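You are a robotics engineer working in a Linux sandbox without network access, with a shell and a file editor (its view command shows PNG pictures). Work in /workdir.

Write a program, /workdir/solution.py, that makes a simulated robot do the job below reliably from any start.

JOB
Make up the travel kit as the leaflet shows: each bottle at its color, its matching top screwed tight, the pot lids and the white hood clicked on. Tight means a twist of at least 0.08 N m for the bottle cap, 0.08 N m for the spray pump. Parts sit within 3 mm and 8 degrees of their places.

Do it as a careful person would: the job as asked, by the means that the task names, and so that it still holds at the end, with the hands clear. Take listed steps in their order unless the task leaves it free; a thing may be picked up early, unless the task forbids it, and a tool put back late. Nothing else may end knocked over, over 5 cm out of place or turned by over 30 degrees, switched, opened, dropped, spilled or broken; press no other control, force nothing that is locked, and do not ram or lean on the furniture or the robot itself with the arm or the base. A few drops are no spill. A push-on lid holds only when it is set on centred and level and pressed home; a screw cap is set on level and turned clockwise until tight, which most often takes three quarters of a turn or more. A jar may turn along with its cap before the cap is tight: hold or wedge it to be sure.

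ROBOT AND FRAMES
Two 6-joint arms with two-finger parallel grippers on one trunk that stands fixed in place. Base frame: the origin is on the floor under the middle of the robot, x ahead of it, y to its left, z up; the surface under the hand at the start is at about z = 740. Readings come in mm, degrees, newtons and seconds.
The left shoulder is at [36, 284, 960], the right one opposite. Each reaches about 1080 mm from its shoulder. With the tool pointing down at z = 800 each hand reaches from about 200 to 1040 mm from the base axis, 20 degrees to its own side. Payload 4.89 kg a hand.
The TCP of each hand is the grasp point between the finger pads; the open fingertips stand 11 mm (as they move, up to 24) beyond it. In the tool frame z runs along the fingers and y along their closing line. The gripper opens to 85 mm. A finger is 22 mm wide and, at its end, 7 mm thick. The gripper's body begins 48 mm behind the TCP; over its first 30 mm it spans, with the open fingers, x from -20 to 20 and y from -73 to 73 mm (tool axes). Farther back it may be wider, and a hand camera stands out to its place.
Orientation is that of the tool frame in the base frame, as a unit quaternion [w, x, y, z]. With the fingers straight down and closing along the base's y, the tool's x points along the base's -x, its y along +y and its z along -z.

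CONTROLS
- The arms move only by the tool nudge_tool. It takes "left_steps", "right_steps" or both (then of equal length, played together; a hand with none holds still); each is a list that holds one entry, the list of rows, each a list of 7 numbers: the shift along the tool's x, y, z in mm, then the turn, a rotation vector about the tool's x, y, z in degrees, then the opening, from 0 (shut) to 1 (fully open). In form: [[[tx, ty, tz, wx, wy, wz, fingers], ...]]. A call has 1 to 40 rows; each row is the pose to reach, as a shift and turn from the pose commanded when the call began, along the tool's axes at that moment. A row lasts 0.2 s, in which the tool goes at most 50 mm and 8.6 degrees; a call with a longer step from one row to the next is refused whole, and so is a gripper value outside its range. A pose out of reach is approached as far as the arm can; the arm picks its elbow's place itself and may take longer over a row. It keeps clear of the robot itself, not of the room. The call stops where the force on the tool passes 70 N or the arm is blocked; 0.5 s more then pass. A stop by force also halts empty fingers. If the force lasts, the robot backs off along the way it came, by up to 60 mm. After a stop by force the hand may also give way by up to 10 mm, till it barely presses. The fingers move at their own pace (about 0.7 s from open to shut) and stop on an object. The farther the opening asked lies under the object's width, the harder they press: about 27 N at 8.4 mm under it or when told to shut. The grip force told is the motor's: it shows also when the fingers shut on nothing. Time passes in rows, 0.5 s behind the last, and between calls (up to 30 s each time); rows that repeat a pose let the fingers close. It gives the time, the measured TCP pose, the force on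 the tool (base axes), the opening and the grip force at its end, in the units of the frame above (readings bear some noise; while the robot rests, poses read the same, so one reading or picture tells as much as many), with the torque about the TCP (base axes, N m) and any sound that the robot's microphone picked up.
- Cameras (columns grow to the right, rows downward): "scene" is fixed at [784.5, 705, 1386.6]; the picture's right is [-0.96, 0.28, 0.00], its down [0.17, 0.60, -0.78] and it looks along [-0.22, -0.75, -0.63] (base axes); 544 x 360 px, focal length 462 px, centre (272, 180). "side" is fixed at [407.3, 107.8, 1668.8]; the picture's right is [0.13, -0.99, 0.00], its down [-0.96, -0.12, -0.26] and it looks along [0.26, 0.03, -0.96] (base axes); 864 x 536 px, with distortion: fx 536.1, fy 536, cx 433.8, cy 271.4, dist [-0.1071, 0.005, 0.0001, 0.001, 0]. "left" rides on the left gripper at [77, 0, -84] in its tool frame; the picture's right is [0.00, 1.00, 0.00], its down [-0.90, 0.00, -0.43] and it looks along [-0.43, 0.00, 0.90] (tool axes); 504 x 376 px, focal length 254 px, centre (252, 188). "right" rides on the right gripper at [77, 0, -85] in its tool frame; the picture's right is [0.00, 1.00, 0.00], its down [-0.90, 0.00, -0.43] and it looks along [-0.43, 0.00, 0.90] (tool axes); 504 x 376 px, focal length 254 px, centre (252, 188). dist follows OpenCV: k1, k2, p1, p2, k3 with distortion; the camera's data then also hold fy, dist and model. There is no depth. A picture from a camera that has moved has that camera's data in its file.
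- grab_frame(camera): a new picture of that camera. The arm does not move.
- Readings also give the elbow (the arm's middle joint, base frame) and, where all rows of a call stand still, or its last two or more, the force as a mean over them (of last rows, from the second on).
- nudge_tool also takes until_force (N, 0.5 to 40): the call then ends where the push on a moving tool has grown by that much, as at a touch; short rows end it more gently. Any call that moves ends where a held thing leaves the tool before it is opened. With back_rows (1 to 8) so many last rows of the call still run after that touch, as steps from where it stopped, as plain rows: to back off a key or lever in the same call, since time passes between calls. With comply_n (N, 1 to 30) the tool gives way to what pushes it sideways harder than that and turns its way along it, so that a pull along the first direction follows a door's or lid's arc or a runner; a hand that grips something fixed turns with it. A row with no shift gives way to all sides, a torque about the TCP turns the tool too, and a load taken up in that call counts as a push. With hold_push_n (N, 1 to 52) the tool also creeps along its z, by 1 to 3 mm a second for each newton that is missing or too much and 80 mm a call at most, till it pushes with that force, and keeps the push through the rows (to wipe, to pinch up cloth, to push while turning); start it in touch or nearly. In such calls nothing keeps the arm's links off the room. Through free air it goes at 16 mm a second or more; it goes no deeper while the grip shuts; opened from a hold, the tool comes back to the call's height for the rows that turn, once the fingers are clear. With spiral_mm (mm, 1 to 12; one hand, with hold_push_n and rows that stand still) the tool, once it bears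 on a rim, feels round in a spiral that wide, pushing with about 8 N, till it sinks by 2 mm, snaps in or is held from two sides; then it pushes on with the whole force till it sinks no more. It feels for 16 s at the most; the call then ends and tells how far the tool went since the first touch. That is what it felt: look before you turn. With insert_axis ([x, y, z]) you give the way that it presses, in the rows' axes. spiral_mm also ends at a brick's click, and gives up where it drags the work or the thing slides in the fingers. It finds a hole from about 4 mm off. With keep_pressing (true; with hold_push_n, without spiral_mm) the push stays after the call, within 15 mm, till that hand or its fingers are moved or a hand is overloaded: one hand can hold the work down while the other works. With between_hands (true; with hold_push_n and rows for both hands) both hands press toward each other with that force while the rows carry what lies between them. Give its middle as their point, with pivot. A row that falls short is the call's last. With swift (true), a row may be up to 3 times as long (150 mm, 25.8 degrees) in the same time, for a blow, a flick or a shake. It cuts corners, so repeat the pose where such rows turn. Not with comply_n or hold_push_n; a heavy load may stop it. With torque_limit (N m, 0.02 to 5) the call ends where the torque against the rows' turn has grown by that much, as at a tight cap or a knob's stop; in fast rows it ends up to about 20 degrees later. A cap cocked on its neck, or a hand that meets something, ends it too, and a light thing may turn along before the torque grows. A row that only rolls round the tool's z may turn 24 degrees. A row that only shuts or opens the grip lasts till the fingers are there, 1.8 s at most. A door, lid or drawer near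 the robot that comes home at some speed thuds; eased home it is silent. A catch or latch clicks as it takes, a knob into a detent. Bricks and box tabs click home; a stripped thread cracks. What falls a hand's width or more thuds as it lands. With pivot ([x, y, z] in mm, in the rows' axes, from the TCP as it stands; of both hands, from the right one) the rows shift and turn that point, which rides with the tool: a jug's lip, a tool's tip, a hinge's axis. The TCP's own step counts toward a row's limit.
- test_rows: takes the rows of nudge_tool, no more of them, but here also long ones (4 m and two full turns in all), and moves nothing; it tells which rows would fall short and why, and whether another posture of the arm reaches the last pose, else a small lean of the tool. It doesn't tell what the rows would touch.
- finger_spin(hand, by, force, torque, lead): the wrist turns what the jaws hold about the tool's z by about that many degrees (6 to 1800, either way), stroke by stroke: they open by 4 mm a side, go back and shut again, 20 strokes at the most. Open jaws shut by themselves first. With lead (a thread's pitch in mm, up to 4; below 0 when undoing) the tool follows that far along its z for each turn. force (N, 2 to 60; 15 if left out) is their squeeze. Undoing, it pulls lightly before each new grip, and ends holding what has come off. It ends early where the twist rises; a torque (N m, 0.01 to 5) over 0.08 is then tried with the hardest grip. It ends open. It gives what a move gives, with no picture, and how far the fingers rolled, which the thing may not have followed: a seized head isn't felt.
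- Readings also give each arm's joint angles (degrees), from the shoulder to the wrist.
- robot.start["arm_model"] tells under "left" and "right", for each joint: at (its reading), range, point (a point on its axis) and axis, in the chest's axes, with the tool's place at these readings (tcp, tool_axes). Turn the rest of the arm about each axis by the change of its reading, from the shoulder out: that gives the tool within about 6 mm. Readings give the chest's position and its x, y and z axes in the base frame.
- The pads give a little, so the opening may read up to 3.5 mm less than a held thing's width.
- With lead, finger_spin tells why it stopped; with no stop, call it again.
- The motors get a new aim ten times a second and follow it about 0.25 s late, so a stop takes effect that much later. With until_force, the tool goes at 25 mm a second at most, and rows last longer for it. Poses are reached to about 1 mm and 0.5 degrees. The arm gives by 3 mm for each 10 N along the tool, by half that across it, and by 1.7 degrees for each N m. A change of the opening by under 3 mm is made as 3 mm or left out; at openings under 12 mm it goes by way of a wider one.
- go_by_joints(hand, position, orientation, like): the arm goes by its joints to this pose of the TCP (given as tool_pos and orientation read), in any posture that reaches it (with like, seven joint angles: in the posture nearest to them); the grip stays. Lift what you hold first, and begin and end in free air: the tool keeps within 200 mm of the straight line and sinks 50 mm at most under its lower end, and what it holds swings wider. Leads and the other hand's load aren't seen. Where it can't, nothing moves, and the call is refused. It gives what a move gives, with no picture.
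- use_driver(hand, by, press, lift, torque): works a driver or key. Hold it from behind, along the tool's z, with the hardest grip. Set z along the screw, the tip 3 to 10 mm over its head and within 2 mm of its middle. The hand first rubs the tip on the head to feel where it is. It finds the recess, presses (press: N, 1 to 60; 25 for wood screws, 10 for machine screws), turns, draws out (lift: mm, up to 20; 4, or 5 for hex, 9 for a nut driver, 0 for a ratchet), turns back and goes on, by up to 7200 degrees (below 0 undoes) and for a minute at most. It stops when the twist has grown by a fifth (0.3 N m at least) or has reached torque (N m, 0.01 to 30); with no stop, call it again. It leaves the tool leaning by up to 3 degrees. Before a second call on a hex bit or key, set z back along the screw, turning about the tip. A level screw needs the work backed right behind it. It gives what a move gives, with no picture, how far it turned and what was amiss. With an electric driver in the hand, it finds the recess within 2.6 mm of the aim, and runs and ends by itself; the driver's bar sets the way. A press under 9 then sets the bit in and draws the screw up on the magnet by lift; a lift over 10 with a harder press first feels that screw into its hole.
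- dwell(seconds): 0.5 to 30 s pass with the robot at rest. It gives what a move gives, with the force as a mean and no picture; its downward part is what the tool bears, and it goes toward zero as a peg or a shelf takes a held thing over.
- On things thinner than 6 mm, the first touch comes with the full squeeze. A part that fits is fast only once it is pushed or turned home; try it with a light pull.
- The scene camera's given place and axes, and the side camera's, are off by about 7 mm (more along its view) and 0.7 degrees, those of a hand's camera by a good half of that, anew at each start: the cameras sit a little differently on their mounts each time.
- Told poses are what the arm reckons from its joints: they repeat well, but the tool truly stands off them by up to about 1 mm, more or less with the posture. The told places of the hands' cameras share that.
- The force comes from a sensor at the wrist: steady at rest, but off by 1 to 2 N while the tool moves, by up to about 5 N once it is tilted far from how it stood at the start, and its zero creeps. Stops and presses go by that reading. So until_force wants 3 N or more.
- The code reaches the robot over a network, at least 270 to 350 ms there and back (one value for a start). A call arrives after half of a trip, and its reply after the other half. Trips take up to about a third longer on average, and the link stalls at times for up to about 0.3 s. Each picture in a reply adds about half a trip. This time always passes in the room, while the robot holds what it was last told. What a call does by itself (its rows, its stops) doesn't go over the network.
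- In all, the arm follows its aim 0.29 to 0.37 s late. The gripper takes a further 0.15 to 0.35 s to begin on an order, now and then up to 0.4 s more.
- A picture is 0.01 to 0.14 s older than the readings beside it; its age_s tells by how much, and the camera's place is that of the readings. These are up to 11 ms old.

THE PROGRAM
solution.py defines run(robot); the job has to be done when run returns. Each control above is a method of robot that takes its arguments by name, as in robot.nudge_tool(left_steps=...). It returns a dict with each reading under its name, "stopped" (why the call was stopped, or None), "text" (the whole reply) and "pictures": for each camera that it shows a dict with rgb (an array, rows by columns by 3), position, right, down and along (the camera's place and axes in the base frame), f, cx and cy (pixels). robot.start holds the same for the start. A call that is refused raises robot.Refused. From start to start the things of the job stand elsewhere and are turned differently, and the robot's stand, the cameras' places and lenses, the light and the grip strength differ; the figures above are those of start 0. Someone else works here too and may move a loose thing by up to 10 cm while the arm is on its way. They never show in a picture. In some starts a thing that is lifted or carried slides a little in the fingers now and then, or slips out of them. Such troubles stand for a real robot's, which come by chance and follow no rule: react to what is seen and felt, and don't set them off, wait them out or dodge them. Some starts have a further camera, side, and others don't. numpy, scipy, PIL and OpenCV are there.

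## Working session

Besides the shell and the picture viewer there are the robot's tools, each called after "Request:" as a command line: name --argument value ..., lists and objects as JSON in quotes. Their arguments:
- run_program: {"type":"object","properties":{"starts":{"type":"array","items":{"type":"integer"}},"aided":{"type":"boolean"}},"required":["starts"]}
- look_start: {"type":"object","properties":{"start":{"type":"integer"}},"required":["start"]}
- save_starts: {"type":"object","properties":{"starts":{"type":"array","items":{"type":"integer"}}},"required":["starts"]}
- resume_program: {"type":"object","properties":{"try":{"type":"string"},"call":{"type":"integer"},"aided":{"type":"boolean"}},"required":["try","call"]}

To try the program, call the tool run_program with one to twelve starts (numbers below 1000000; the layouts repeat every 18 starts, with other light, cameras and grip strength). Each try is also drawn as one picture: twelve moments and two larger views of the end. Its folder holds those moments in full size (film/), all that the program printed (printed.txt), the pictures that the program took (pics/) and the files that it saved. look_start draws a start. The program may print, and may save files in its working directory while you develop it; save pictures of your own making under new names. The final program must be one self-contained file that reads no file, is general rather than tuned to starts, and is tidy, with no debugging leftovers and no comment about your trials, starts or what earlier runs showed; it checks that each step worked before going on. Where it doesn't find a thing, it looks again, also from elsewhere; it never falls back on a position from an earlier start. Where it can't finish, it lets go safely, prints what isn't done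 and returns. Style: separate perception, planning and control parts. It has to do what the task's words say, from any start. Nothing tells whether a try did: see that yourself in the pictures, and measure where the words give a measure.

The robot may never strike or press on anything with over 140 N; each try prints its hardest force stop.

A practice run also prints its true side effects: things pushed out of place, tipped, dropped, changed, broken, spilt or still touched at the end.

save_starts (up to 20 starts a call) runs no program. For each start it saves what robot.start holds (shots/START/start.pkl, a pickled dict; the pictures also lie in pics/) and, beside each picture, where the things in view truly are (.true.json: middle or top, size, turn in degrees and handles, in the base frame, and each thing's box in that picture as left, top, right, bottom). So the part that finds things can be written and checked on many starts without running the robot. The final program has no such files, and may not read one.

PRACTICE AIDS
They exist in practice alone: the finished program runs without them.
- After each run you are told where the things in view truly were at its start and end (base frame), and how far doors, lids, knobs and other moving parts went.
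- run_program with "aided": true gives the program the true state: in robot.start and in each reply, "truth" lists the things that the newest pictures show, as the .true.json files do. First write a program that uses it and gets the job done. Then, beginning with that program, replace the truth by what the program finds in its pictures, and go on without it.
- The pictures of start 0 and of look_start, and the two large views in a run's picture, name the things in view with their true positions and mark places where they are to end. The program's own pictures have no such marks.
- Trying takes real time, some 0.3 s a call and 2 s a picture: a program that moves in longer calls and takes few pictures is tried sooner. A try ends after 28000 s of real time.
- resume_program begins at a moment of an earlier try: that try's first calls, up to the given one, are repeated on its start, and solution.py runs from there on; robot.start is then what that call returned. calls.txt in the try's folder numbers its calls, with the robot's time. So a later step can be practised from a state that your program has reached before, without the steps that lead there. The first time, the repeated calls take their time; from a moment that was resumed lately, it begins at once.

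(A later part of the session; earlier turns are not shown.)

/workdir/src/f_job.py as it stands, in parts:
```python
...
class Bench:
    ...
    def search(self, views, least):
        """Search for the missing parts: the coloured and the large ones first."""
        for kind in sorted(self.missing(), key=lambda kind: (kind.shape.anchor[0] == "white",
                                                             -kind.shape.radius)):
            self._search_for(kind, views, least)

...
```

```bash
cd /workdir; cut -c1-230 runs/027_start102/log.txt | sed -n '1,66p;96,153p' | grep -v TRUTH | grep -v "^\[.*\] survey"; cat dev/hook.py
```

```text
[16 32] cal 1 e0.82 c0.99 s6.0 [ 682.8 -147.6  742. ] [ 1.1 -3.4 -0.9]
[30 68] cal 0 e0.75 c0.99 s6.0 [ 682.4 -147.4  739.5] [0.1 3.  2.4]
[45 98] PLAN teal bottle 0.2s direct cost 1.1 arm 1 w 34 open 49 lean/yaw [(0, -124), (0, 135)] tip [ 2.   0.  36.5]
[47 120]   track teal bottle confirm e0.69 c0.72 s0.9 d [0.6 1.1 0. ] err [-0.1  1.2 -0.5] tilt 0
[49 125]   feel 5 False above goal [-0.3  0.5  0.4] F [-0.2 -0.3  0.4]
[50 125]   track teal bottle confirm e0.73 c0.78 s0.9 d [0.5 0.7 0. ] err [ 0.5  1.9 -0.5] tilt 0
[51 128]   grip True 33.9 37.8
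[52 128]   track teal bottle True e0.54 c0.68 s0.7 d [0.9 1.6 0. ] err [ 1.5  2.2 -0.5] tilt 0
[54 133]   inhand e0.68 c0.92 s0.7 (([-0.1, -0.5, -0. ]), ([-0. , -0.1, -0.1]), 'err [ 2.  -1.4  0.9] tilt 0', 'err [ 1.7 -1.8  0.9] tilt 0')
[54 133]   carried err [ 2.6 -2.3 -0.6] tilt 0
[54 133]   caddy e0.66 c0.99 s0.9 d [ 0.4 -1.7  0. ] yaw -134.97
[57 139]   feel 4 True above goal [ 0.5  0.3 25.7] F [-0.4  0.2 -0.7]
[58 143]     nudge_tool ['the right tool went since the first touch: [0.5, -0.4, -17.8]', 'stopped in row 3 (right hand): it sank and bears again, or is held from two sides; the commanded pose is now t']
[58 143]   seek 3.5 z 806.0
[61 146]   track teal bottle confirm e0.63 c0.87 s0.8 d [-0.4  0.   0. ] err [ 1.  -1.2 -0.5] tilt 0
[61 146] PLAN yellow bottle 0.2s direct cost 1.3 arm 1 w 34 open 49 lean/yaw [(0, 124), (0, -135)] tip [ 0.   0.  36.5]
[63 150]   track yellow bottle confirm e0.80 c0.90 s0.9 d [ 1.2 -1.1  0. ] err [ 0.8 -1.4 -0.4] tilt 0
[65 155]   feel 5 False above goal [ 0.2  0.1 -0.3] F [-0.7  0.1  0.2]
[66 155]   track yellow bottle confirm e0.83 c0.93 s0.9 d [ 0.2 -0.7  0. ] err [ 0.9 -2.1 -0.4] tilt 0
[67 158]   grip True 33.9 38.3
[68 158]   track yellow bottle True e0.68 c0.92 s0.7 d [ 0.7 -1.5  0. ] err [ 1.8 -2.8 -0.4] tilt 0
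[70 163]   inhand e0.68 c0.80 s0.7 (([ 0.3,  0.4, -0. ]), ([0.1, 0. , 0.1]), 'err [2.1 0.9 1.3] tilt 0', 'err [1.6 1.  1.3] tilt 0')
[70 163]   carried err [ 2.5  1.5 -0.1] tilt 0
[70 163]   caddy e0.80 c0.97 s0.6 d [-0.8  1.7  0. ] yaw -134.99
[73 169]   feel 4 True above goal [ 1.   0.4 26.8] F [0.9 1.1 0.9]
[74 174]     nudge_tool ['the right tool went since the first touch: [2.0, 0.3, -20.2]', 'stopped in row 3 (right hand): it sank and bears again, or is held from two sides; the commanded pose is now t']
[74 174]   seek 3.5 z 805.3
[77 177]   track yellow bottle confirm e0.70 c0.79 s0.8 d [ 0.3 -0.6  0. ] err [-0.3 -0.3 -0.5] tilt 0
[77 177] PLAN pink bottle 0.2s direct cost 1.3 arm 1 w 34 open 49 lean/yaw [(0, 53), (0, -135)] tip [ 0.   0.  36.5]
[80 186]   track pink bottle confirm e0.79 c0.90 s0.9 d [-0.5 -0.6  0. ] err [-0.8 -1.1 -0.5] tilt 0
[82 191]   feel 5 False above goal [0.  0.2 0.4] F [ 0.2 -0.2  0.5]
[83 191]   track pink bottle confirm e0.77 c0.90 s0.9 d [-0.7 -0.6  0. ] err [-1.5 -1.7 -0.5] tilt 0
[85 194]   grip True 33.9 38.4
[86 194]   track pink bottle True e0.55 c0.85 s0.7 d [-0.6 -0.2  0. ] err [-2.4 -2.3 -0.4] tilt 0
[89 202]   inhand e0.65 c0.81 s0.7 (([1.2, 0.5, 0.2]), ([ 0.1, -0.2,  0.1]), 'err [2.5 1.  1.4] tilt 0', 'err [1.2 0.5 1.2] tilt 0')
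[89 202]   carried err [1.4 1.1 0.1] tilt 0
[89 202]   caddy e0.79 c0.94 s0.3 d [ 1.  -0.2  0. ] yaw -135.05
[92 208]   feel 4 True above goal [ 0.5  0.5 24.1] F [0.5 0.1 0.9]
[93 215]     nudge_tool ['the right tool went since the first touch: [-0.3, 1.6, -18.0]', 'stopped in row 3 (right hand): it sank and bears again, or is held from two sides; the commanded pose is now t']
[93 215]   seek 3.5 z 806.4
[96 218]   track pink bottle confirm e0.68 c0.85 s0.8 d [-1.6  0.2  0. ] err [-0.4  0.1 -0.5] tilt 0
[96 218] PLAN teal cap 0.1s direct cost 2.8 arm 1 w 27 open 42 lean/yaw [(0, 157), (0, 128)] tip [0.  0.  6.5]
[98 222]   track teal cap confirm e0.90 c0.98 s1.0 d [ 1.1 -0.5  0. ] err [-0.3 -0.6 -0.2] tilt 0
[100 228]   feel 5 False above goal [-0.5  0.1 -0.3] F [ 0.  -0.6  0.3]
[101 228]   track teal cap confirm e0.87 c0.99 s1.0 d [0.1 0.2 0. ] err [-0.2 -0.4 -0.2] tilt 0
[102 230]   grip True 26.9 37.9
[103 230]   track teal cap True e0.73 c0.98 s0.6 d [ 1.9 -0.9  0. ] err [ 2.1 -1.3 -1.2] tilt 0
[105 235]   inhand e0.80 c0.99 s0.6 (([-0.3, -0.1, -0. ]), ([ 0. , -0.8,  0. ]), 'err [ 0.8 -0.6  0.1] tilt 0', 'err [ 0.9 -0.9  0.1] tilt 0')
[105 235]   carried err [ 1.2 -1.  -0.6] tilt 0
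[105 235]   caddy e0.66 c0.91 s0.7 d [-1.8 -0.4  0. ] yaw -134.95
[105 235]   track teal bottle True e0.77 c0.91 s0.8 d [ 1.1 -0.9  0. ] err [ 0.5 -1.  -0.5] tilt 0
[108 241]   feel 4 True above goal [ 0.1  0.5 12.3] F [0.  0.  1.5]
[112 248]   track teal cap confirm e0.74 c0.91 s1.0 d [-0.3  1.4  0. ] err [ 0.2 -0.6 -2. ] tilt 0
[114 253]   feel 5 False above goal [-0.3  0.2 -0.2] F [0.2 0.3 0.2]
[115 253] SETBACK the teal cap has shifted
[115 253]   track teal cap confirm e0.82 c0.86 s1.0 d [0. 0. 0.] err [ 0.2 -0.6 -2. ] tilt 0
[128 275] inspect yellow bottle [ 0.3 -0.5  1. ] 0.69 s3.1; pink bottle [ 0.3 -0.4  0.9] 0.69 s2.8; teal cap [ 0.4 -2.1  6.6] 0.73 s3.7
[130 284]   track teal cap confirm e0.74 c0.99 s1.0 d [-0.6 -0.5  0. ] err [-0.4 -1.1 -2. ] tilt 0
[132 288]   feel 5 False above goal [-0.1  0.4 -0.3] F [ 0.3 -0.1  0.5]
[133 288] SETBACK the teal cap has shifted
[133 288]   track teal cap confirm e0.82 c0.99 s1.0 d [0. 0. 0.] err [-0.4 -1.1 -2. ] tilt 0
[218 456] inspect yellow bottle [ 0.3 -0.5  1. ] 0.69 s3.1; pink bottle [ 0.4 -0.4  0.9] 0.69 s2.8; teal cap [ 0.5 -2.1  6.6] 0.75 s3.7
[220 464]   track teal cap confirm e0.67 c0.99 s1.0 d [-0.1 -0.1  0. ] err [-0.2 -1.  -2. ] tilt 0
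[222 469]   feel 5 False above goal [-0.3  0.4  0.1] F [ 0.4 -0.2  0.4]
[223 469]   track teal cap confirm e0.81 c0.99 s1.0 d [-0.1 -0.1  0. ] err [-0.4 -1.1 -2. ] tilt 0
[224 471]   grip True 26.9 38.1
[225 473]   feel 4 True above goal [-0.3  0.5  2.4] F [ 0.3 -0.5  1.4]
[226 535]     finger_spin ['fingers rolled: 714.0', 'strokes: 7', 'stopped: the twist at the wrist rose to the torque asked for']
[229 538]   track teal cap confirm e0.76 c0.95 s1.0 d [ 1.5 -0.3  0. ] err [-0.9 -0.4 -0.7] tilt 0
[229 538] PLAN yellow cap 0.1s direct cost 2.8 arm 1 w 27 open 42 lean/yaw [(0, -110), (0, 140)] tip [0.  0.  6.5]
[231 543] SETBACK the yellow cap is not where it was
[231 543]   track yellow cap confirm e0.00 c0.00 s1.0 d [0. 0. 0.] err [78.8 50.   0.1] tilt 0
[244 567]   track yellow cap False e0.00 c0.00 s4.0 d [0. 0. 0.] err [78.8 50.   0.1] tilt 0
[244 567] inspect yellow bottle [ 0.4 -0.5  1. ] 0.69 s3.1; pink bottle [ 0.4 -0.8  0.8] 0.70 s2.8; teal cap [-0.2 -1.   0.3] 0.66 s3.9
[244 567] PLAN yellow cap 0.1s direct cost 2.8 arm 1 w 27 open 42 lean/yaw [(0, -84), (0, 140)] tip [0.  0.  6.5]
[247 580]   track yellow cap confirm e0.76 c0.89 s1.0 d [-0.2  0.8  0. ] err [-0.3  1.4 -0.2] tilt 0
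[249 585]   feel 5 False above goal [-0.3 -0.1 -0.3] F [0.8 0.1 0.4]
[250 585]   track yellow cap confirm e0.79 c0.58 s1.0 d [0.1 0.1 0. ] err [-0.2  1.4 -0.2] tilt 0
[251 588]   grip True 26.2 37.7
[252 588]   track yellow cap True e0.66 c0.50 s0.6 d [-0.3  1.8  0. ] err [ 0.3  3.2 -1.2] tilt 0
[255 595]   inhand e0.72 c0.99 s0.5 (([ 1. , -0.1, -0. ]), ([ 0. , -1.1,  0. ]), 'err [ 2.5 -1.7 -0.1] tilt 0', 'err [ 1.7 -1.2 -0. ] tilt 0')
[255 595]   carried err [ 2.7 -2.  -0.6] tilt 0
[255 595]   caddy e0.68 c0.97 s0.7 d [1.8 0.1 0. ] yaw -135.25
[255 595]   track yellow bottle True e0.75 c0.93 s0.8 d [-0.2 -0.1  0. ] err [ 0.4 -0.9 -0.5] tilt 0
[258 601]   feel 4 True above goal [ 0.  -0.2 14.8] F [ 0.2 -0.5 -0.4]
[259 619]     nudge_tool ['the right tool went since the first touch: [-0.3, -0.1, -1.3]']
[259 619]   seek 3.5 z 846.8
[263 625]   track yellow cap confirm e0.67 c0.99 s1.0 d [-0.4  1.1  0. ] err [ 1.   0.2 -2. ] tilt 0
[265 630]   feel 5 False above goal [-0.3 -0.2 -0.1] F [ 0.3 -0.6  0.6]
[266 630]   track yellow cap confirm e0.78 c0.97 s1.0 d [-0.7 -0.2  0. ] err [ 0.3 -0.1 -2. ] tilt 0
[267 632]   grip True 26.2 37.9
[268 634]   feel 4 True above goal [-0.2 -0.2  2.6] F [ 0.3 -0.5  1.4]
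[269 695]     finger_spin ['fingers rolled: 715.0', 'strokes: 7', 'stopped: the twist at the wrist rose to the torque asked for']
[272 698]   track yellow cap confirm e0.76 c0.99 s1.0 d [0.6 0.2 0. ] err [-0.1  0.2 -0.7] tilt 0
[272 698] PLAN spray pump 0.1s direct cost 12.2 arm 1 w 27 open 42 lean/yaw [(42, -35), (50, 141)] tip [ 2.   0.  58.5]
[275 707]   track spray pump confirm e0.80 c0.96 s0.8 d [-0.3  1.1  0. ] err [-0.9  0.3  0.1] tilt 90
[277 712]   feel 5 False above goal [ 0.1  0.3 -0.3] F [0.8 0.2 1.9]
[278 712]   track spray pump confirm e0.76 c0.83 s0.8 d [-0.2  0.2  0. ] err [-1.1  0.5  0.1] tilt 90
[279 714]   grip True 26.9 37.8
[280 714]   track spray pump True e0.67 c0.77 s0.7 d [0.1 0.1 0. ] err [-0.8  0.8  0.1] tilt 90
[283 722]   inhand e0.72 c0.79 s0.7 (([-0., -0., -0.]), ([-0. ,  0.4,  0. ]), 'err [-0.2 -1.1  2.5] tilt 1', 'err [-0.2 -1.2  2.5] tilt 1')
[283 722]   carried err [ 0.3 -1.4  2.7] tilt 1
[283 722]   caddy e0.53 c0.92 s0.4 d [ 1.5 -0.   0. ] yaw -135.36
[283 722]   track pink bottle True e0.62 c0.92 s0.8 d [ 2.7 -2.4  0. ] err [ 2.5 -2.5 -0.5] tilt 0
[286 733]   feel 4 True above goal [-0.   0.2 20.8] F [ 0.5 -0.9  2.3]
[287 750]     nudge_tool ['the right tool went since the first touch: [-0.1, 0.7, -5.7]']
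[287 750]   seek 3.5 z 841.7
[291 758]   track spray pump confirm e0.69 c0.90 s0.6 d [-0.5  2.1  0. ] err [ 1.  -0.4 -1.7] tilt 0
[293 763]   feel 5 False above goal [ 0.1 -0.2 -0. ] F [ 0.4 -0.4  0.2]
[294 763]   track spray pump confirm e0.76 c0.87 s0.6 d [-0.1  0.1  0. ] err [ 0.9 -0.3 -1.7] tilt 0
[295 765]   grip True 26.9 38.0
[296 766]   feel 4 True above goal [ 0.2 -0.1  2.6] F [ 0.3 -0.5  0.9]
[297 828]     finger_spin ['fingers rolled: 733.0', 'strokes: 7', 'stopped: the twist at the wrist rose to the torque asked for']
[300 831]   track spray pump confirm e0.69 c0.92 s0.6 d [-2.2  1.2  0. ] err [-0.3 -0.1 -0.4] tilt 0
[300 831] SETBACK the spray pump sits off its place
[313 854] inspect teal cap [-0.6 -1.8  0.6] 0.68 s3.1; yellow cap [-0.2 -1.   0.7] 0.73 s3.4; spray pump [-0.5 -2.7  0.9] 0.65 s2.0


# ---- development hooks (not part of the final program)
import pickle, time, traceback
_LOG=open('log.txt','w'); _REC=[]; _T=[0.0]; _TRUTH=[None]
np.set_printoptions(suppress=True,precision=1,linewidth=200)
def _log(*a): print('[%d %.0f]'%(len(_REC),_T[0]),*[str(x).replace('array','') for x in a],file=_LOG,flush=True)
class _Proxy:
    def __init__(s,r): s._r=r; s.start=r.start; s.Refused=r.Refused
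    def __getattr__(s,k):
        def call(**kw):
            o=getattr(s._r,k)(**kw); _REC.append((k,kw,o)); _T[0]=o.get('time',_T[0])
            if 'truth' in o: _TRUTH[0]=o['truth']
            ex=[l[:110] for l in o['text'].split('\n') if l and not l.startswith(('left','right','chest','time','stops so far','truth','stopped: the force on the tool changed')) and 'as much as was asked' not in l]
            if ex and k!='grab_frame': _log('   ',k,ex)
            return o
        return call
def _true(b):
    if not _TRUTH[0] or b.kind is None: return ''
    c=[t for t in _TRUTH[0] if b.kind.name.split()[-1] in t['name'].split()[-1]]
    if not c: return ''
    t=min(c,key=lambda t:length(b.centre-t['centre'])); return 'err %s tilt %s'%(b.centre-t['centre'],t['tilt'])
def _wrap(owner,name,after):
    g=globals(); f=getattr(owner,name) if owner else g[name]
    def w(*a,**k):
        t0=time.process_time(); r=f(*a,**k); after(r,time.process_time()-t0,*a,**k); return r
    setattr(owner,name,w) if owner else g.__setitem__(name,w)
_V=[None]
_wrap(None,'judge',lambda r,t,*a,**k:_V.__setitem__(0,r))
def _v(): return 'e%.2f c%.2f s%.1f'%(_V[0].edges,_V[0].colour,_V[0].seen)
_track=Bench.track
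def _tr(s,part,views,*a,**k):
    c=part.centre; r=_track(s,part,views,*a,**k)
    if len(views)==1 or not r: _log('  track',part.kind.name,r,_v(),'d',part.centre-c,_true(part))
    return r
Bench.track=_tr
_cf=Job.confirm
def _cf2(s,part,*a):
    c=part.centre
    try: return _cf(s,part,*a)
    finally: _log('  track',part.kind.name,'confirm',_v(),'d',part.centre-c,_true(part))
Job.confirm=_cf2
_tc=Bench.track_caddy
def _tc2(s,v,h):
    p=s.caddy.pose; _tc(s,v,h); _log('  caddy',_v(),'d',(s.caddy.pose-p)[:3,3],'yaw %.2f'%azimuth(s.caddy.pose[:3,0]))
Bench.track_caddy=_tc2
_wrap(Bench,'search',lambda r,t,s,v,least:_log('survey %.0fs'%t,len(v),len(s.fixtures),'; '.join('%s %s t%.0f %.2f'%(b.kind.name,transform(inverse(s.caddy.pose),b.centre).round(),b.tilt,judge(b,v,s.bodies(b)).score) for b in s.loose),'MISSING',[k.name for k in s.missing()]))
_wrap(Job,'calibrate',lambda r,t,s,a:pickle.dump({**{h.side:(h.calibration.correction,h.calibration.grey) for h in s.hands},'caddy':s.bench.caddy.pose},open('cal.pkl','wb')))
_wrap(Hand,'seek',lambda r,t,s,f,rad:_log('  seek',rad,'z %.1f'%s.pose[2,3]))
_wrap(Job,'carry',lambda r,t,s,tg:_log('  carried',_true(s.held.part)))
_wrap(Job,'calibrate',lambda r,t,s,a:_log('cal',a,_v(),s.bench.caddy.pose[:3,3],s.hands[a].calibration.correction[:3,3]))
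_wrap(None,'plan_move',lambda r,t,g,*a:_log('PLAN ROLL STAGE',g.part.kind.name) if not r else _log('PLAN',r.part.kind.name,'%.1fs'%t,'direct' if r.to_seat else 'STAGE %.0f'%angle_between(r.target[:3,2],Z),'cost %.1f arm %d w %.0f open %.0f'%(r.cost,r.arm,r.width,r.opening),'lean/yaw',[(round(length(l)),round(y)) for l,y in (lean_and_yaw(p@r.grasp) for p in (r.source,r.target))],'tip',transform(r.grasp,Z*fingertip(r.width))))
_wrap(None,'fit_in_hand',lambda r,t,p,v,*a:_log('  inhand',_v(),r and ((r.centre-p.centre)@v.tool[:3,:3],rotation_vector(r.pose@inverse(p.pose))@v.tool[:3,:3],_true(p),_true(r))))
_wrap(Hand,'feel',lambda r,t,s,goal,force,step:_log('  feel',force,r,'above goal',(s.pose-goal)[:3,3],'F',s.force))
_wrap(Hand,'grip',lambda r,t,s,w:_log('  grip',r,s.gap,s.squeeze))
_insp=Bench.inspect
def _insp2(s,views):
    out=[]
    for st in s.steps:
        if st.part and st not in [q.base for q in s.steps if q.part]:
            f,v=s.measure(st.part,views)
            out.append('%s %s %.2f s%.1f'%(st.kind.name,transform(inverse(s.seat(st)),f.pose[:3,3]),v.score,v.seen))
    if out: _log('inspect','; '.join(out))
    return _insp(s,views)
Bench.inspect=_insp2
def _vs_truth(r,t,s,views,least):
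    T={(q['name'],tuple(q['centre'])):q for k,kw,o in _REC[-30:] if k=='grab_frame' and any(o['pictures'][kw['camera']]['position'][0]==v.told[0,3] for v in views) for q in o.get('truth',[])}
    out=[]
    for (n,c),q in T.items():
        if n.split()[-1] in('bottle','cap','pump','hood','pot','lid','funnel') and n!='filter cap':
            m=[b for b in s.bodies() if b.kind and b.kind.name.split()[-1]==n.split()[-1]]
            b=min(m,key=lambda b:length(b.centre-c),default=None)
            if b is None or length(b.centre-c)>4.5 or abs(b.tilt-q['tilt'])>10: out.append('%s true %s t%d; got %s'%(n,transform(inverse(s.caddy.pose),np.array(c)).round(),q['tilt'],b and ((b.centre-c).round(),round(b.tilt))))
            elif q['tilt']>8: out.append('(%s t%d ok)'%(n,q['tilt']))
    if out: _log('TRUTH',' | '.join(out))
_wrap(Bench,'search',_vs_truth)
_wrap(Hand,'_read',lambda r,t,s,o:s.__dict__.update(squeeze=o[s.side+'_gripper_force'],force=np.array(o[s.side+'_wrist_force'])))
_si=Setback.__init__
Setback.__init__=lambda s,m:(_si(s,m),_log('SETBACK',m))[0]
_run=run
def run(robot):
    try: _run(_Proxy(robot))
    finally:
        pickle.dump((robot.start,_REC),open('rec.pkl','wb')); print('cpu %.0f'%time.process_time())
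```

```bash
cd /workdir; cat src/c1_perception.py; cat src/e_control.py
```

```text
# ======================================================================================
# Perception: pictures, and fitting shapes to their edges
# ======================================================================================


@dataclass
class Calibration:
    """How a camera truly sits relative to its told place, and how it shows the caddy's grey."""
    correction: np.ndarray = field(default_factory=lambda: np.eye(4))
    grey: tuple = (54, 52, 49)


def ramp(values, zero, one):
    return np.clip((values - zero) / (one - zero), 0, 1)


class View:
    """One picture with its camera."""

    OPPONENTS = np.array([[0.3, 0.45, 0.25], [0.9, -0.9, 0], [0.45, 0.45, -0.9]], np.float32)

    # Hue, its tolerance, and the saturations at which a pixel begins to count and counts fully.
    HUES = {"pink": (342, 16, 0.15, 0.35), "yellow": (44, 11, 0.35, 0.58),
            "teal": (174, 26, 0.15, 0.38), "blue": (216, 20, 0.2, 0.35),
            "orange": (21, 12, 0.4, 0.55), "red": (8, 11, 0.4, 0.55)}

    def __init__(self, picture, calibration=None, tool=None, gap=None):
        self.rgb = cv2.GaussianBlur(np.asarray(picture["rgb"], np.float32), (0, 0), 0.7)
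        axes = np.column_stack([picture["right"], picture["down"], picture["along"]])
        self.told = make_pose(Rotation.from_matrix(axes).as_matrix(), picture["position"])
        self.focal = picture["f"]
        self.centre = np.array([picture["cx"], picture["cy"]]) - 0.5
        self.radial = picture.get("dist", (0, 0))[:2]
        self.calibration, self.tool, self.gap = calibration or Calibration(), tool, gap
        self.colour_maps = {}

    @property
    def pose(self):
        return self.told @ self.calibration.correction

    def to_camera(self, points):
        return (points - self.pose[:3, 3]) @ self.pose[:3, :3]

    def project(self, points):
        local = self.to_camera(points)
        flat = np.clip(local[..., :2] / np.maximum(local[..., 2:], 1), -4, 4)
        if self.radial[0]:
            r2 = np.minimum(np.sum(flat ** 2, axis=-1, keepdims=True), 2)
            flat = flat * (1 + self.radial[0] * r2 + self.radial[1] * r2 ** 2)
        return flat * self.focal + self.centre

    @cached_property
    def clear(self):
        """The pixels that are not behind the fingers or on the picture's border."""
        hidden = np.zeros(self.rgb.shape[:2], np.uint8)
        if self.tool is not None:
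            for (outline, half), side in itertools.product(finger_prisms(self.gap), (1, -1)):
                corners = np.array([(x, side * y, z) for y, z in outline for x in (-half, half)])
                pixels = self.project(transform(self.tool, corners)).astype(np.int32)
                cv2.fillConvexPoly(hidden, cv2.convexHull(pixels), 1)
            hidden[-25:] = 1
        hidden[[0, -1]] = hidden[:, [0, -1]] = 1
        return cv2.dilate(hidden, np.ones((5, 5), np.uint8)) == 0

    def cells(self, pixels):
        height, width = self.rgb.shape[:2]
        cells = (pixels + 0.5).astype(int)
        return np.clip(cells[..., 1], 0, height - 1), np.clip(cells[..., 0], 0, width - 1)

    def shows(self, points):
        return self.clear[self.cells(self.project(points))]

    def colour(self, name):
        """How much each pixel looks like the named colour, from 0 to 1."""
        if name not in self.colour_maps:
            balanced = self.rgb / np.float32(self.calibration.grey)
            hue, saturation, value = cv2.split(cv2.cvtColor(balanced, cv2.COLOR_RGB2HSV))
            if name == "dark":
                likeness = ramp(value, 2.0, 1.4) * ramp(saturation, 0.45, 0.3)
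            elif name == "white":
                warmth = (balanced[..., 0] - balanced[..., 2]) / (value + 0.1)
                likeness = (ramp(saturation, 0.34, 0.26) * ramp(value, 0.7, 1.1)
                            * ramp(warmth, -0.025, 0.005))
            else:
                middle, tolerance, low, high = self.HUES[name]
                likeness = (ramp(np.abs(wrapped(hue - middle)), tolerance, tolerance / 2)
                            * ramp(saturation, low, high) * ramp(value, 0.3, 0.55))
            self.colour_maps[name] = likeness.astype(np.float32)
        return self.colour_maps[name]

    def likeness(self, pixels, names):
        """How much each pixel looks like the colour named for it."""
        cells = self.cells(pixels)
        return sum(self.colour(name)[cells] * (names == name) for name in set(names))

    @cached_property
    def gradients(self):
        """Slopes of brightness and colour along columns and rows, in units of a faint edge."""
        planes = self.rgb @ self.OPPONENTS.T
        slopes = [cv2.Sobel(planes, cv2.CV_32F, dx, 1 - dx) / 8 for dx in (1, 0)]
        grain = np.median(np.hypot(length(slopes[0]), length(slopes[1])))
        faint = max(2 * grain, 0.02 * np.percentile(planes[..., 0], 70))
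        return [slope / faint for slope in slopes]

    @cached_property
    def edge_maps(self):
        """For eight directions: how distinct an edge with that normal is close to each pixel."""
        gx, gy = self.gradients
        angles = np.arange(8) * np.pi / 8
        sizes = [length(gx * np.float32(np.cos(a)) + gy * np.float32(np.sin(a))) for a in angles]
        nets = (np.maximum(size - 1.2 * sizes[i - 4], 0) for i, size in enumerate(sizes))
        return np.array([cv2.dilate(net ** 2 / (net ** 2 + 3), np.ones((3, 3))) for net in nets])

    def edges_near(self, pixels, normals, reach):
        """Along each normal: the offsets at which edges cross it, and how distinct they are."""
        steps = np.arange(-np.ceil(reach) - 1, np.ceil(reach) + 2)
        tangents = normals[:, ::-1] * (-1, 1)
        across = along = 0
        for side in (-1.0, 0.0, 1.0):
            spots = (pixels + side * tangents)[:, None] + steps[:, None] * normals[:, None]
            gx, gy = (cv2.remap(slope, spots.astype(np.float32), None, cv2.INTER_CUBIC)
                      for slope in self.gradients)
            across += (gx * normals[:, None, :1] + gy * normals[:, None, 1:]) / 3
            along += (gx * tangents[:, None, :1] + gy * tangents[:, None, 1:]) / 3
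        size = length(across)
        before, here, after = size[:, :-2], size[:, 1:-1], size[:, 2:]
        peak = (here >= before) & (here > after)
        offsets = steps[1:-1] + peak * (before - after) / (2 * (before + after - 2 * here) - 1e-9)
        net = np.maximum(here - 1.2 * length(along)[:, 1:-1], 0)
        return offsets, peak * net ** 2 / (net ** 2 + 1.5)


def in_sight(points, eye, bodies):
    """Which points the eye sees past these bodies."""
    free = np.ones(len(points), bool)
    rays = unit(eye - points)
    for body in bodies:
        depth = np.sum((body.centre - points) * rays, axis=1)
        miss = length(points + depth[:, None] * rays - body.centre)
        near = np.flatnonzero(free & (miss < body.shape.radius) & (depth > -body.shape.radius))
        if len(near):
            first = np.maximum(depth[near] - body.shape.radius, 1.2)
            runs = first[:, None] + np.linspace(0, 2 * body.shape.radius, 32)
            spots = points[near, None] + runs[..., None] * rays[near, None]
            free[near] = ~body.shape.contains(transform(inverse(body.pose), spots), 0.6).any(1)
    return free


def facing_edges(body, eye):
    """The body's edges as they show from eye: points, directions and weights."""
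    points, directions, normals_a, normals_b, weights = body.shape.edges
    rays = transform(inverse(body.pose), eye) - points
    front_a, front_b = np.sum(normals_a * rays, 1) > 0, np.sum(normals_b * rays, 1) > 0
    weights = np.where(front_a != front_b, 1.0, weights * front_a)
    keep = weights > 0
    return transform(body.pose, points[keep]), directions[keep] @ body.pose[:3, :3].T, weights[keep]


class Trace:
    """A body's visible edge points in one view, with the picture's edges found near them."""

    def __init__(self, body, view, others, reach):
        points, directions, weights = facing_edges(body, view.pose[:3, 3])
        keep = view.shows(points)
        keep[keep] = in_sight(points[keep], view.pose[:3, 3], [body, *others])
        self.share = weights[keep].sum() / weights.sum()
        points, directions = points[keep], directions[keep]
        self.view, self.points = view, transform(inverse(body.pose), points)
        self.scale = view.focal / length(body.centre - view.pose[:3, 3])
        self.reach = max(reach * self.scale, 1.5)
        self.pixels = view.project(points)
        run = view.project(points + directions) - self.pixels
        self.normals = unit(run)[:, ::-1] * (-1, 1)
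        self.weights = weights[keep] * np.minimum(length(run), 1)
        if len(points):
            self.offsets, self.strengths = view.edges_near(self.pixels, self.normals, self.reach)

    def match(self, pose, width):
        """How far each point is from its likeliest edge, and how much that is trusted."""
        now = np.sum((self.view.project(transform(pose, self.points)) - self.pixels)
                     * self.normals, axis=1)
        misses = self.offsets - now[:, None]
        odds = self.strengths * np.exp(-0.5 * (misses / width) ** 2)
        total = odds.sum(axis=1)
        miss = np.sum(odds ** 2 * misses, axis=1) / (np.sum(odds ** 2, axis=1) + 1e-12)
        return miss, self.weights * total / (total + 0.3)

    def slopes(self, pose, pivot):
        """How the points move along their normals with a twist of the body, and of the camera."""
        points = transform(pose, self.points)
        local = self.view.to_camera(points)
        pull = np.c_[self.normals, -np.sum(self.normals * local[:, :2], 1) / local[:, 2]]
        pull *= self.view.focal / local[:, 2:]
        world = pull @ self.view.pose[:3, :3].T
        return (np.c_[world, np.radians(np.cross(points - pivot, world))],
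                -np.c_[pull, np.radians(np.cross(local, pull))])

    def agreement(self):
        """The share of the edge points that lie on an edge of the picture."""
        width = max(1.0, 0.7 * self.scale)
        hits = np.max(self.strengths * np.exp(-0.5 * (self.offsets / width) ** 2), axis=1)
        return hits @ self.weights / self.weights.sum()


def trace_all(body, views, others, reach):
    traces = (Trace(body, view, others, reach) for view in views)
    return [trace for trace in traces if trace.share > 0.2]


def fit_pose(body, views, spread, others=(), axes=np.eye(3), reaches=(5, 3, 1.5), camera=None):
    """A copy of the body, moved onto the edges of the views.

    spread tells how far it may shift along and turn about the axes. With a calibration given as
    camera, that camera's place on its hand is corrected along with the pose.
    """
    fitted = Body(body.shape, body.pose, body.kind)
    basis = np.kron(np.eye(2), axes)
    prior = 1 / np.r_[spread, (4, 4, 7, 0.4, 0.4, 0.4) if camera else ()] ** 2
    moved = np.zeros(len(prior))
    for reach in reaches:
        traces = trace_all(fitted, views, others, reach)
        for narrowing in (0.6, 0.45, 0.35):
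            normal, pull = np.diag(prior), -prior * moved
            for trace in traces:
                miss, trust = trace.match(fitted.pose, max(narrowing * trace.reach, 0.7))
                of_body, of_camera = trace.slopes(fitted.pose, fitted.centre)
                slopes = np.c_[of_body @ basis, of_camera][:, :len(prior)]
                normal += slopes.T @ (slopes * trust[:, None])
                pull += slopes.T @ (miss * trust)
            step = np.linalg.solve(normal, pull)
            moved += step
            twist = basis @ step[:6]
            fitted.pose = shift(twist[:3]) @ turned_about(fitted.pose, fitted.centre, twist[3:])
            if camera:
                camera.correction = camera.correction @ shift(step[6:9]) @ turn(step[9:])
    return fitted


def facing_paint(body, view, others):
    """The body's coloured points that the view's camera faces and sees, and their colours."""
    points, normals, names = body.shape.paint
    points, eye = transform(body.pose, points), view.pose[:3, 3]
    keep = np.sum(normals @ body.pose[:3, :3].T * unit(eye - points), axis=1) > 0.3
    keep[keep] = in_sight(points[keep], eye, [body, *others])
    return points[keep], names[keep]


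@dataclass
class Verdict:
    """How well a body agrees with some views."""
    edges: float = 0.0
    colour: float = 0.0
    seen: float = 0.0
    evidence: float = -np.inf

    @property
    def score(self):
        return self.edges * ramp(self.colour, 0.2, 0.7)


def judge(body, views, others=()):
    traces = trace_all(body, views, others, 1.5)
    if not traces:
        return Verdict()
    agreement = np.array([trace.agreement() for trace in traces])
    shares = np.array([trace.share for trace in traces])
    likeness = [[0.0]]
    for trace in traces:
        points, names = facing_paint(body, trace.view, others)
        shown = trace.view.shows(points)
        if shown.any():
            likeness.append(trace.view.likeness(trace.view.project(points[shown]), names[shown]))
    return Verdict(agreement @ shares / shares.sum(), np.concatenate(likeness).mean(), shares.sum(),
                   (agreement - 0.35) @ [trace.weights.sum() for trace in traces])


# ======================================================================================
# Control
# ======================================================================================


class Hand:
    """One arm with its gripper and camera."""

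    def __init__(self, robot, side):
        self.robot, self.side = robot, side
        self.model = ArmModel(side, robot.start)
        self.calibration = Calibration()
        self.sounds = []
        self._read(robot.start)
        self.opening = self.gap
        self._forget_aim()

    def _read(self, reply):
        w, x, y, z = reply[f"{self.side}_orientation"]
        self.pose = make_pose(Rotation.from_quat([x, y, z, w]).as_matrix(),
                              reply[f"{self.side}_tool_pos"])
        self.gap = reply[f"{self.side}_finger_gap"]
        self.sounds += [line for line in reply["text"].splitlines() if line.startswith("heard")]

    def _forget_aim(self):
        self.aim, self.arrivals = self.pose.copy(), 0

    def _refine_aim(self):
        """Rows count from the commanded pose, which the arrivals in free air tell on average."""
        miss = self.pose[:3, 3] - self.aim[:3, 3]
        twist = rotation_vector(self.pose @ inverse(self.aim))
        self.arrivals = 1 if length(miss) > 2.2 or length(twist) > 1.5 else self.arrivals + 1
        share = 1 / min(self.arrivals, 8)
        self.aim = shift(share * miss) @ turned_about(self.aim, self.aim[:3, 3], share * twist)

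    def _call(self, control, **arguments):
        """Use one of the robot's controls; gives its reply."""
        try:
            reply = control(**arguments)
        except self.robot.Refused as refusal:
            raise Setback(f"the robot refused: {refusal}") from refusal
        self._read(reply)
        return reply

    def _nudge(self, poses, **options):
        rows = []
        for pose in poses:
            step = inverse(self.aim) @ pose
            rows.append([*step[:3, 3].tolist(), *rotation_vector(step).tolist(),
                         float(min(self.opening / FULL_GAP, 1))])
        options[f"{self.side}_steps"] = [rows]
        return self._call(self.robot.nudge_tool, **options)["stopped"]

    def _send(self, poses, **options):
        stop = self._nudge(poses, **options)
        self.aim = poses[-1].copy()
        if stop and "as much as was asked" not in stop:
            self._forget_aim()
            raise Setback(stop.split(";")[0])
        return bool(stop)

    def _divide(self, poses, step):
        rows, last = [], self.aim
        for pose in poses:
            way, twist = pose[:3, 3] - last[:3, 3], rotation_vector(pose @ inverse(last))
            count = int(max(length(way) / step, length(twist) / 8.2)) + 1
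            rows += [shift(t * way) @ turned_about(last, last[:3, 3], t * twist)
                     for t in np.arange(1, count + 1) / count]
            last = pose
        return rows

    def move(self, *poses, step=32):
        """Go through free air along these poses."""
        rows = self._divide([*poses, poses[-1]], step)
        for first in range(0, len(rows), 21):
            self._send(rows[first:first + 21])
        self._refine_aim()

    def travel(self, relief, goal, load=()):
        """Go to goal, or as close above it as is free, with load as points in the tool frame."""
        carried = np.vstack([gripper_points(round(self.gap)), *load])
        route = plan_route(self.model, relief, self.aim, goal, carried)
        self.move(*route)
        if length(self.pose[:3, 3] - route[-1][:3, 3]) > 6:
            self.move(route[-1])
        if length(self.pose[:3, 3] - route[-1][:3, 3]) > 6:
            raise Setback("the arm fell short of its goal")

    def feel(self, goal, force, step):
        """Go straight toward goal until something pushes back; tells whether something did."""
        direction = unit(goal[:3, 3] - self.aim[:3, 3])
        rows = self._divide([goal], step)
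        for first in range(0, len(rows), 40):
            if self._send(rows[first:first + 40], until_force=force):
                short = (self.pose[:3, 3] - self.aim[:3, 3]) @ direction
                self.aim = shift(short * direction) @ self.aim
                return True
        return False

    def seek(self, force, radius):
        """Bear down on a rim and feel round in a spiral until the held part sinks in."""
        self._nudge([self.aim] * 3, hold_push_n=force, spiral_mm=radius,
                    insert_axis=(-self.aim[2, :3]).tolist())
        self._forget_aim()

    def drag(self, stroke, force):
        """Bear down on what is under the fingertips, and draw them over it."""
        rows = self._divide([shift(stroke) @ self.aim], 3)
        self._nudge([self.aim] * 4 + rows, hold_push_n=force)
        self._forget_aim()

    def set_opening(self, opening):
        self.opening = opening
        self._send([self.aim])

    def look(self):
        picture = self.robot.grab_frame(camera=self.side)["pictures"][self.side]
        return View(picture, self.calibration, self.pose, self.gap)

    def hoist(self, height):
        self.move(raised(self.aim, height))

    def grip(self, width):
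        """Shut the fingers; tells whether they stopped on something of this width."""
        self.set_opening(0.0)
        return -4.0 < self.gap - width < 2.5

    def twist(self, angle, **options):
        """Turn what is between the fingers; gives how far, and whether the torque was reached."""
        reply = self._call(self.robot.finger_spin, hand=self.side, by=angle, force=20, **options)
        self._forget_aim()
        self.opening = self.gap
        return abs(reply["fingers rolled"]), "torque asked" in (reply["stopped"] or "")
```

```bash
cd /workdir; cat > tmp/land.py <<'E'
import re,glob,collections,numpy as np
D=collections.defaultdict(list)
for f in sorted(glob.glob('runs/0[12]*_start*/log.txt')):
    L=open(f).read().split('\n'); name=None
    for i,l in enumerate(L):
        m=re.search(r'PLAN (.*?) [\d.]+s (direct|STAGE)',l)
        if m: name=m.group(1); direct=m.group(2)=='direct'
        if ' caddy e' in l and name and direct:
            for j in range(i+1,min(i+4,len(L))):
                m=re.search(r'feel 4 (\w+) above goal \[\s*(\S+)\s+(\S+)\s+(\S+?)\s*\]',L[j])
                if m:
                    h=float(m.group(4))-6; s=None
                    m2=re.search(r'first touch: \[(\S+), (\S+), (\S+?)\]',L[j+1])
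                    if m2: s=float(m2.group(3))
                    D[name.split()[-1]].append((h,s)); break
for k,v in D.items():
    print(k,len(v))
    print('  no seek',np.round(np.percentile([h for h,s in v if s is None] or [0],[0,10,50,90,100]),1),sum(s is None for h,s in v))
    print('  seek',sorted((round(h,1),round(h+s,1)) for h,s in v if s is not None)[:60])
E
python3 tmp/land.py; grep -n "CLOSE_BY\|UPRIGHT\|ON_TABLE\|GRIPPED\|STILL_IN_HAND\|PLAUSIBLE =\|CONVINCING" src/c2_search.py | head; grep -n "POCKET\|FUNNEL_HOLE" src/b_models.py
```

```text
bottle 85
  no seek [-0.2 -0.1  0.1  5.3 19.2] 19
  seek [(17.6, -0.3), (17.6, -0.2), (17.7, -0.1), (17.7, -0.1), (17.7, -0.1), (17.7, 0.0), (17.8, 0.2), (17.9, 0.0), (17.9, 0.0), (17.9, 0.0), (17.9, 0.1), (17.9, 0.1), (17.9, 0.2), (18.0, 0.1), (18.0, 0.1), (18.0, 0.1), (18.0, 0.1), (18.0, 0.2), (18.0, 0.2), (18.0, 0.2), (18.0, 0.2), (18.0, 0.2), (18.0, 0.2), (18.0, 0.3), (18.1, 0.1), (18.1, 0.2), (18.1, 0.3), (18.1, 0.3), (18.1, 0.3), (18.1, 0.3), (18.1, 0.3), (18.1, 0.4), (18.1, 0.4), (18.2, 0.2), (18.2, 0.2), (18.2, 0.3), (18.2, 0.3), (18.2, 0.3), (18.2, 0.3), (18.2, 0.3), (18.3, 0.3), (18.3, 0.4), (18.3, 0.5), (18.5, 0.6), (18.5, 0.7), (18.9, 1.3), (19.1, 1.4), (19.1, 1.5), (19.2, 1.4), (19.5, 1.7), (19.5, 1.7), (19.5, 1.7), (19.6, -0.8), (19.6, 1.9), (19.7, 1.8), (19.7, 1.9), (19.8, 2.0), (20.0, 2.2), (20.1, 2.2), (20.3, 2.4)]
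cap 55
  no seek [4.1 5.6 6.  6.5 8.8] 34
  seek [(8.3, 7.6), (8.5, 6.7), (8.5, 7.7), (8.7, 8.2), (8.8, 7.5), (8.9, 8.6), (9.0, 7.6), (9.0, 8.2), (9.0, 8.2), (9.0, 8.5), (9.1, 7.6), (9.1, 7.9), (9.5, 7.7), (9.5, 8.8), (9.6, 8.7), (9.9, 4.8), (9.9, 5.5), (9.9, 8.1), (9.9, 8.8), (10.0, 5.6), (10.0, 8.4)]
pump 26
  no seek [5.8 5.8 6.3 6.6 7. ] 8
  seek [(7.2, 6.9), (7.4, 7.1), (7.7, 7.1), (7.7, 7.3), (8.5, 7.1), (9.0, 8.4), (9.6, 8.8), (9.7, 9.3), (9.9, 9.3), (10.3, 6.5), (10.4, 9.7), (10.4, 9.7), (10.8, 7.8), (11.6, 11.2), (11.7, 7.9), (12.8, 7.9), (14.8, 9.1), (64.6, 63.4)]
hood 27
  no seek [-0.6  0.1  1.3  3.4  4.2] 22
  seek [(9.1, 3.7), (9.5, 9.2), (9.5, 9.4), (9.6, 9.7), (11.3, 11.2)]
pot 55
  no seek [-0.4 -0.   0.4  1.1  2. ] 38
  seek [(8.1, 8.4), (8.4, 5.7), (8.7, 8.9), (8.8, 8.7), (8.9, 8.7), (8.9, 9.0), (8.9, 9.0), (8.9, 9.1), (9.0, 9.3), (9.0, 9.3), (9.5, 9.7), (9.6, 0.8), (9.7, 0.6), (9.9, 0.7), (10.0, 0.2), (10.2, 0.6), (10.3, 0.5)]
lid 51
  no seek [0.8 1.1 1.4 2.4 3.3] 45
  seek [(3.5, 3.2), (4.7, 5.2), (4.9, 5.5), (5.6, 5.5), (5.9, 5.7), (7.4, 8.1)]
funnel 35
  no seek [-0.3  0.   0.8 18.8 19.2] 26
  seek [(13.6, 13.5), (14.0, 14.0), (14.2, 14.2), (14.6, -0.6), (14.7, 14.6), (15.1, 0.3), (15.9, 0.9), (16.0, 0.9), (16.3, 15.6)]
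8:CONVINCING, PLAUSIBLE = 0.52, 0.36
11:ON_TABLE = (4, 4, 0.05, 0.05, 0.05, 6)
12:CLOSE_BY = (1, 1, 1.5, 0.05, 0.05, 6)
13:UPRIGHT = (2, 2, 4, 0.05, 0.05, 1)
14:GRIPPED = (0.1, 3, 0.05, 0.05, 0.05, 0.05)
15:STILL_IN_HAND = (2, 0.1, 0.5, 0.1, 1, 0.1)
170:        return any(verdict.score > CONVINCING for verdict, _ in candidates)
172:    candidates = fits(guesses, ON_TABLE)
176:            candidates += fits(poses, ON_TABLE)
186:        ends += fits([body.pose @ shift(2 * shape.middle) @ turn(X, 180)], ON_TABLE)
156:BOTTLE_POCKETS = {"teal": (-54, 26, 6), "yellow": (0, 26, 6), "pink": (54, 26, 6)}
157:POT_POCKETS = ((-54, -30.5, 18), (54, -30.5, 18))
158:FUNNEL_HOLE = (0, -30.5, 13)
164:    for colour, (x, y, _) in BOTTLE_POCKETS.items():
169:    for x, y, _ in POT_POCKETS:
171:    marks.append(mark(section(0, 5), shift((*FUNNEL_HOLE[:2], CADDY_TOP)), weight=0.6))
215:           for colour in BOTTLE_POCKETS}
```

```bash
cd /workdir; cat > tmp/land2.py <<'E'
import re,glob,collections,numpy as np
for f in sorted(glob.glob('runs/0[12]*_start*/log.txt')):
    L=open(f).read().split('\n'); name=None
    for i,l in enumerate(L):
        m=re.search(r'PLAN (.*?) [\d.]+s (direct|STAGE)',l)
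        if m: name=m.group(1); direct=m.group(2)=='direct'
        if ' caddy e' in l and name and direct and name.split()[-1] in('cap','pump','hood','lid','pot','funnel'):
            out=[]
            car=re.search(r'carried err (\[.*\]) tilt (\d+)',L[i-1])
            for j in range(i+1,min(i+14,len(L))):
                m=re.search(r'feel 4 (\w+) above goal \[\s*(\S+)\s+(\S+)\s+(\S+?)\s*\]',L[j])
                if m: out.append('h%.1f'%(float(m.group(4))-6)); continue
                m2=re.search(r'first touch: \[(\S+), (\S+), (\S+?)\]',L[j])
                if m2: out.append('went(%s %s %s)'%m2.groups()); continue
                m=re.search(r'seek (\S+) z (\S+)',L[j])
                if m: out.append('z'+m.group(2)); continue
                if 'SETBACK' in L[j]: out.append(L[j].split(']',1)[1]); break
                m=re.search(r'track (.*?) (True|confirm).*err (\[.*\]) tilt (\d+)',L[j])
                if m and out: out.append('-> '+m.group(3)+' t'+m.group(4)); break
            if any(o.startswith('went') for o in out) and name.split()[-1] in ('cap','pump','hood','lid'): print(f[5:17],name.split()[-1],car and car.group(1),' '.join(out))
E
python3 tmp/land2.py | sort -k2,2 -s | cut -c1-200
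```

```text
014_start3/l cap [ 1.5 -0.2  0.2] h9.0 went(0.9 -0.2 -0.8) z843.1 -> [-0.4  0.   0.4] t0
015_start12/ cap [ 1.3 -0.7 -0.6] h9.9 went(-0.6 -0.9 -1.1) z846.9 -> [ 2.4  0.9 -2.5] t0
015_start12/ cap [ 0.7 -1.2 -1.1] h10.0 went(-0.2 0.1 -4.4) z847.0 -> [ 3.1  1.  -2.5] t0
015_start5/l cap [ 0.2 -1.2 -1.8] h8.3 went(0.5 -1.1 -0.7) z842.3 -> [ 1.3  0.3 -2.5] t0
017_start36/ cap [-0.3  0.1 -0.2] h9.0 went(0.5 -0.9 -1.4) z843.3 -> [ 1.1  0.2 -1.6] t0
017_start36/ cap [ 0.1  0.1 -0.4] h9.1 went(0.0 0.7 -1.2) z847.5 -> [ 0.8 -0.2 -1.6] t0
017_start37/ cap [ 0.6 -0.4 -0.7] h8.7 went(1.2 -0.7 -0.5) z847.2 -> [ 0.5 -0.2 -2.6] t0
017_start38/ cap [ 1.  -0.2 -0.6] h9.1 went(1.4 -0.7 -1.5) z846.9 -> [ 1.8 -0.7 -1.8] t0
017_start43/ cap [ 0.6 -0.7 -0.4] h8.5 went(0.9 0.9 -1.8) z848.2 -> [ 0.7  0.9 -1. ] t0
017_start43/ cap [ 1.  -1.7  0.2] h9.9 went(0.9 -0.5 -1.8) z847.4 -> [ 1.2  0.7 -1. ] t0
017_start51/ cap [ 1.  -1.4 -1. ] h9.9 went(-0.9 -0.4 -5.1) z846.5 -> [ 0.3  1.  -1.9] t0
017_start51/ cap [ 0.4  0.3 -0.2] h9.0 went(-0.2 -1.4 -0.8) z843.3 -> [ 1.4  1.2 -1.9] t0
018_start50/ cap [ 1.  -1.  -0.2] h9.5 went(0.1 0.7 -1.8) z847.4 -> [ 1.9 -0.3 -1. ] t0
018_start52/ cap [ 0.7 -0.8 -1.6] h8.9 went(-1.5 -0.7 -0.3) z842.8 -> [ 0.6  0.2 -2.7] t0
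018_start53/ cap [ 0.6  0.2 -1.2] h9.0 went(-1.4 0.1 -0.5) z847.7 -> [ 1.7 -0.3 -2.2] t0
020_start52/ cap [ 0.3 -1.1 -2.3] h9.6 went(-1.4 0.0 -0.9) z846.1 -> [ 1.3  1.  -3.4] t0
020_start52/ cap [ 1.4 -1.1 -2.7] h8.5 went(0.9 -0.5 -0.8) z842.0 -> [ 0.7  1.4 -3.4] t0
020_start53/ cap [ 1.2 -0.  -1. ] h9.5 went(-1.2 0.0 -0.7) z847.8 -> [ 1.5  0.6 -2. ] t0
027_start102 cap [ 2.7 -2.  -0.6] h8.8 went(-0.3 -0.1 -1.3) z846.8 -> [ 1.   0.2 -2. ] t0
027_start104 cap [ 1.8 -1.2 -0.7] h10.0 went(0.1 -0.8 -1.6) z846.1 -> [ 1.8  1.1 -2.1] t0
027_start104 cap [ 1.8 -1.1 -0.7] h9.9 went(0.2 0.2 -4.4) z843.2 -> [ 0.8  1.  -2.1] t0
017_start10/ hood [-0.8  1.6  4.2] h9.6 went(-1.3 0.2 0.1) z865.5 -> [-0.4  1.3  1.7] t0
017_start42/ hood [-0.8  1.3  4.1] h9.1 went(-0.6 -0.8 -5.4) z859.8 -> [-1.1  0.6  2.6] t0
017_start44/ hood [-2.4  1.7  4.9] h11.3 went(-1.8 -0.4 -0.1) z864.9 h11.2 went(-5.3 2.7 0.3) z865.1  SETBACK the hood stops 11 mm above its place
017_start45/ hood [-1.8  1.6  3.2] h9.5 went(0.0 1.4 -0.1) z865.3 -> [-1.4  1.5  1. ] t0
017_start49/ hood [-0.9  1.7  2.4] h9.5 went(0.0 1.5 -0.3) z866.2 -> [-0.3  1.5  1.7] t0
014_start1/l lid [ 0.3 -0.1 -0.3] h5.9 went(-2.2 3.2 -0.2) z803.6 -> [0.6 0.3 0.7] t0
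015_start12/ lid [-0.  -0.1  0.9] h7.4 went(-3.8 1.4 0.7) z803.7 -> [ 1.7 -0.1 -1. ] t0
015_start5/l lid [ 0.6 -0.5 -1.4] h4.7 went(-0.4 -3.9 0.5) z802.7 -> [-0.1 -0.2 -1. ] t0
017_start45/ lid [-0.4  0.2  0.2] h3.5 went(-0.4 1.1 -0.3) z802.0 -> [ 0.1  0.4 -1.1] t0
018_start50/ lid [-0.3 -0.4  0.3] h5.6 went(-3.8 -2.2 -0.1) z805.4 -> [ 1.2 -0.5  0.5] t0
020_start53/ lid [ 0.5 -0.  -0.1] h4.9 went(-4.1 -2.6 0.6) z804.4 -> [ 1.   0.6 -0.5] t0
015_start12/ pump [ 0.1 -0.1 -0.5] h64.6 went(1.2 0.2 -1.2) z838.1 -> [ 2.6  0.9 -2.3] t0
015_start4/l pump [ 2.3 -0.3 -0.8] h10.3 went(1.0 -1.1 -3.8) z838.5 -> [ 1.3 -0.  -1.6] t0
017_start10/ pump [ 0.8 -0.2  0.8] h7.4 went(0.0 1.4 -0.3) z838.0 -> [ 1.2  0.3 -1.6] t0
017_start36/ pump [1.6 0.8 0.1] h9.6 went(-0.7 0.1 -0.8) z837.7 -> [ 1.8  0.9 -1.3] t0
017_start37/ pump [ 0.  -0.  -0.3] h11.7 went(-0.6 0.9 -3.8) z841.5 -> [ 0.6  1.  -2.4] t0
017_start38/ pump [-0.   0.3  1.3] h7.7 went(-1.8 -0.9 -0.4) z842.8 -> [ 1.9 -0.1 -1.5] t0
017_start42/ pump [ 0.5 -1.2 -0.8] h8.5 went(0.0 -1.0 -1.4) z848.4 -> [ 0.3 -0.3 -1.8] t0
017_start45/ pump [-0.  -1.2  0.3] h7.2 went(0.3 0.6 -0.3) z835.9 -> [ 0.8  0.  -2.3] t0
017_start47/ pump [ 0.4 -0.2 -0.6] h9.7 went(0.2 -1.5 -0.4) z846.2 -> [ 0.5  0.1 -1.6] t0
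017_start49/ pump [-0.5  1.5  0.4] h10.8 went(0.5 -0.1 -3.0) z843.4 -> [ 0.9 -0.9 -1.6] t0
017_start50/ pump [ 0.7 -0.6  0.9] h10.4 went(-1.5 -1.0 -0.7) z842.5 -> [ 1.4 -1.  -0.8] t0
018_start50/ pump [ 0.6 -0.3  0.7] h9.9 went(0.1 -0.8 -0.6) z841.3 -> [ 1.3 -0.9 -0.8] t0
018_start53/ pump [ 2.2 -0.1 -0.3] h10.4 went(2.0 -1.6 -0.7) z837.8 -> [ 2.   0.8 -1.9] t0
018_start57/ pump [ 1.5 -0.1 -0.1] h12.8 went(-0.8 -1.0 -4.9) z837.4 -> [ 2.4 -0.1 -3.6] t0
020_start52/ pump [-0.3 -1.5 -1.5] h9.0 went(-0.3 1.3 -0.6) z841.5 -> [ 0.5  0.3 -3.1] t0
024_start57/ pump [-0.4 -1.6  0.5] h11.6 went(0.7 0.0 -0.4) z841.9 -> [ 0.1  0.1 -2.4] t0
027_start102 pump [ 0.3 -1.4  2.7] h14.8 went(-0.1 0.7 -5.7) z841.7 -> [ 1.  -0.4 -1.7] t0
027_start104 pump [1.9 0.5 0.2] h7.7 went(1.0 -0.2 -0.6) z841.7 -> [ 1.7  0.9 -1.8] t0
```

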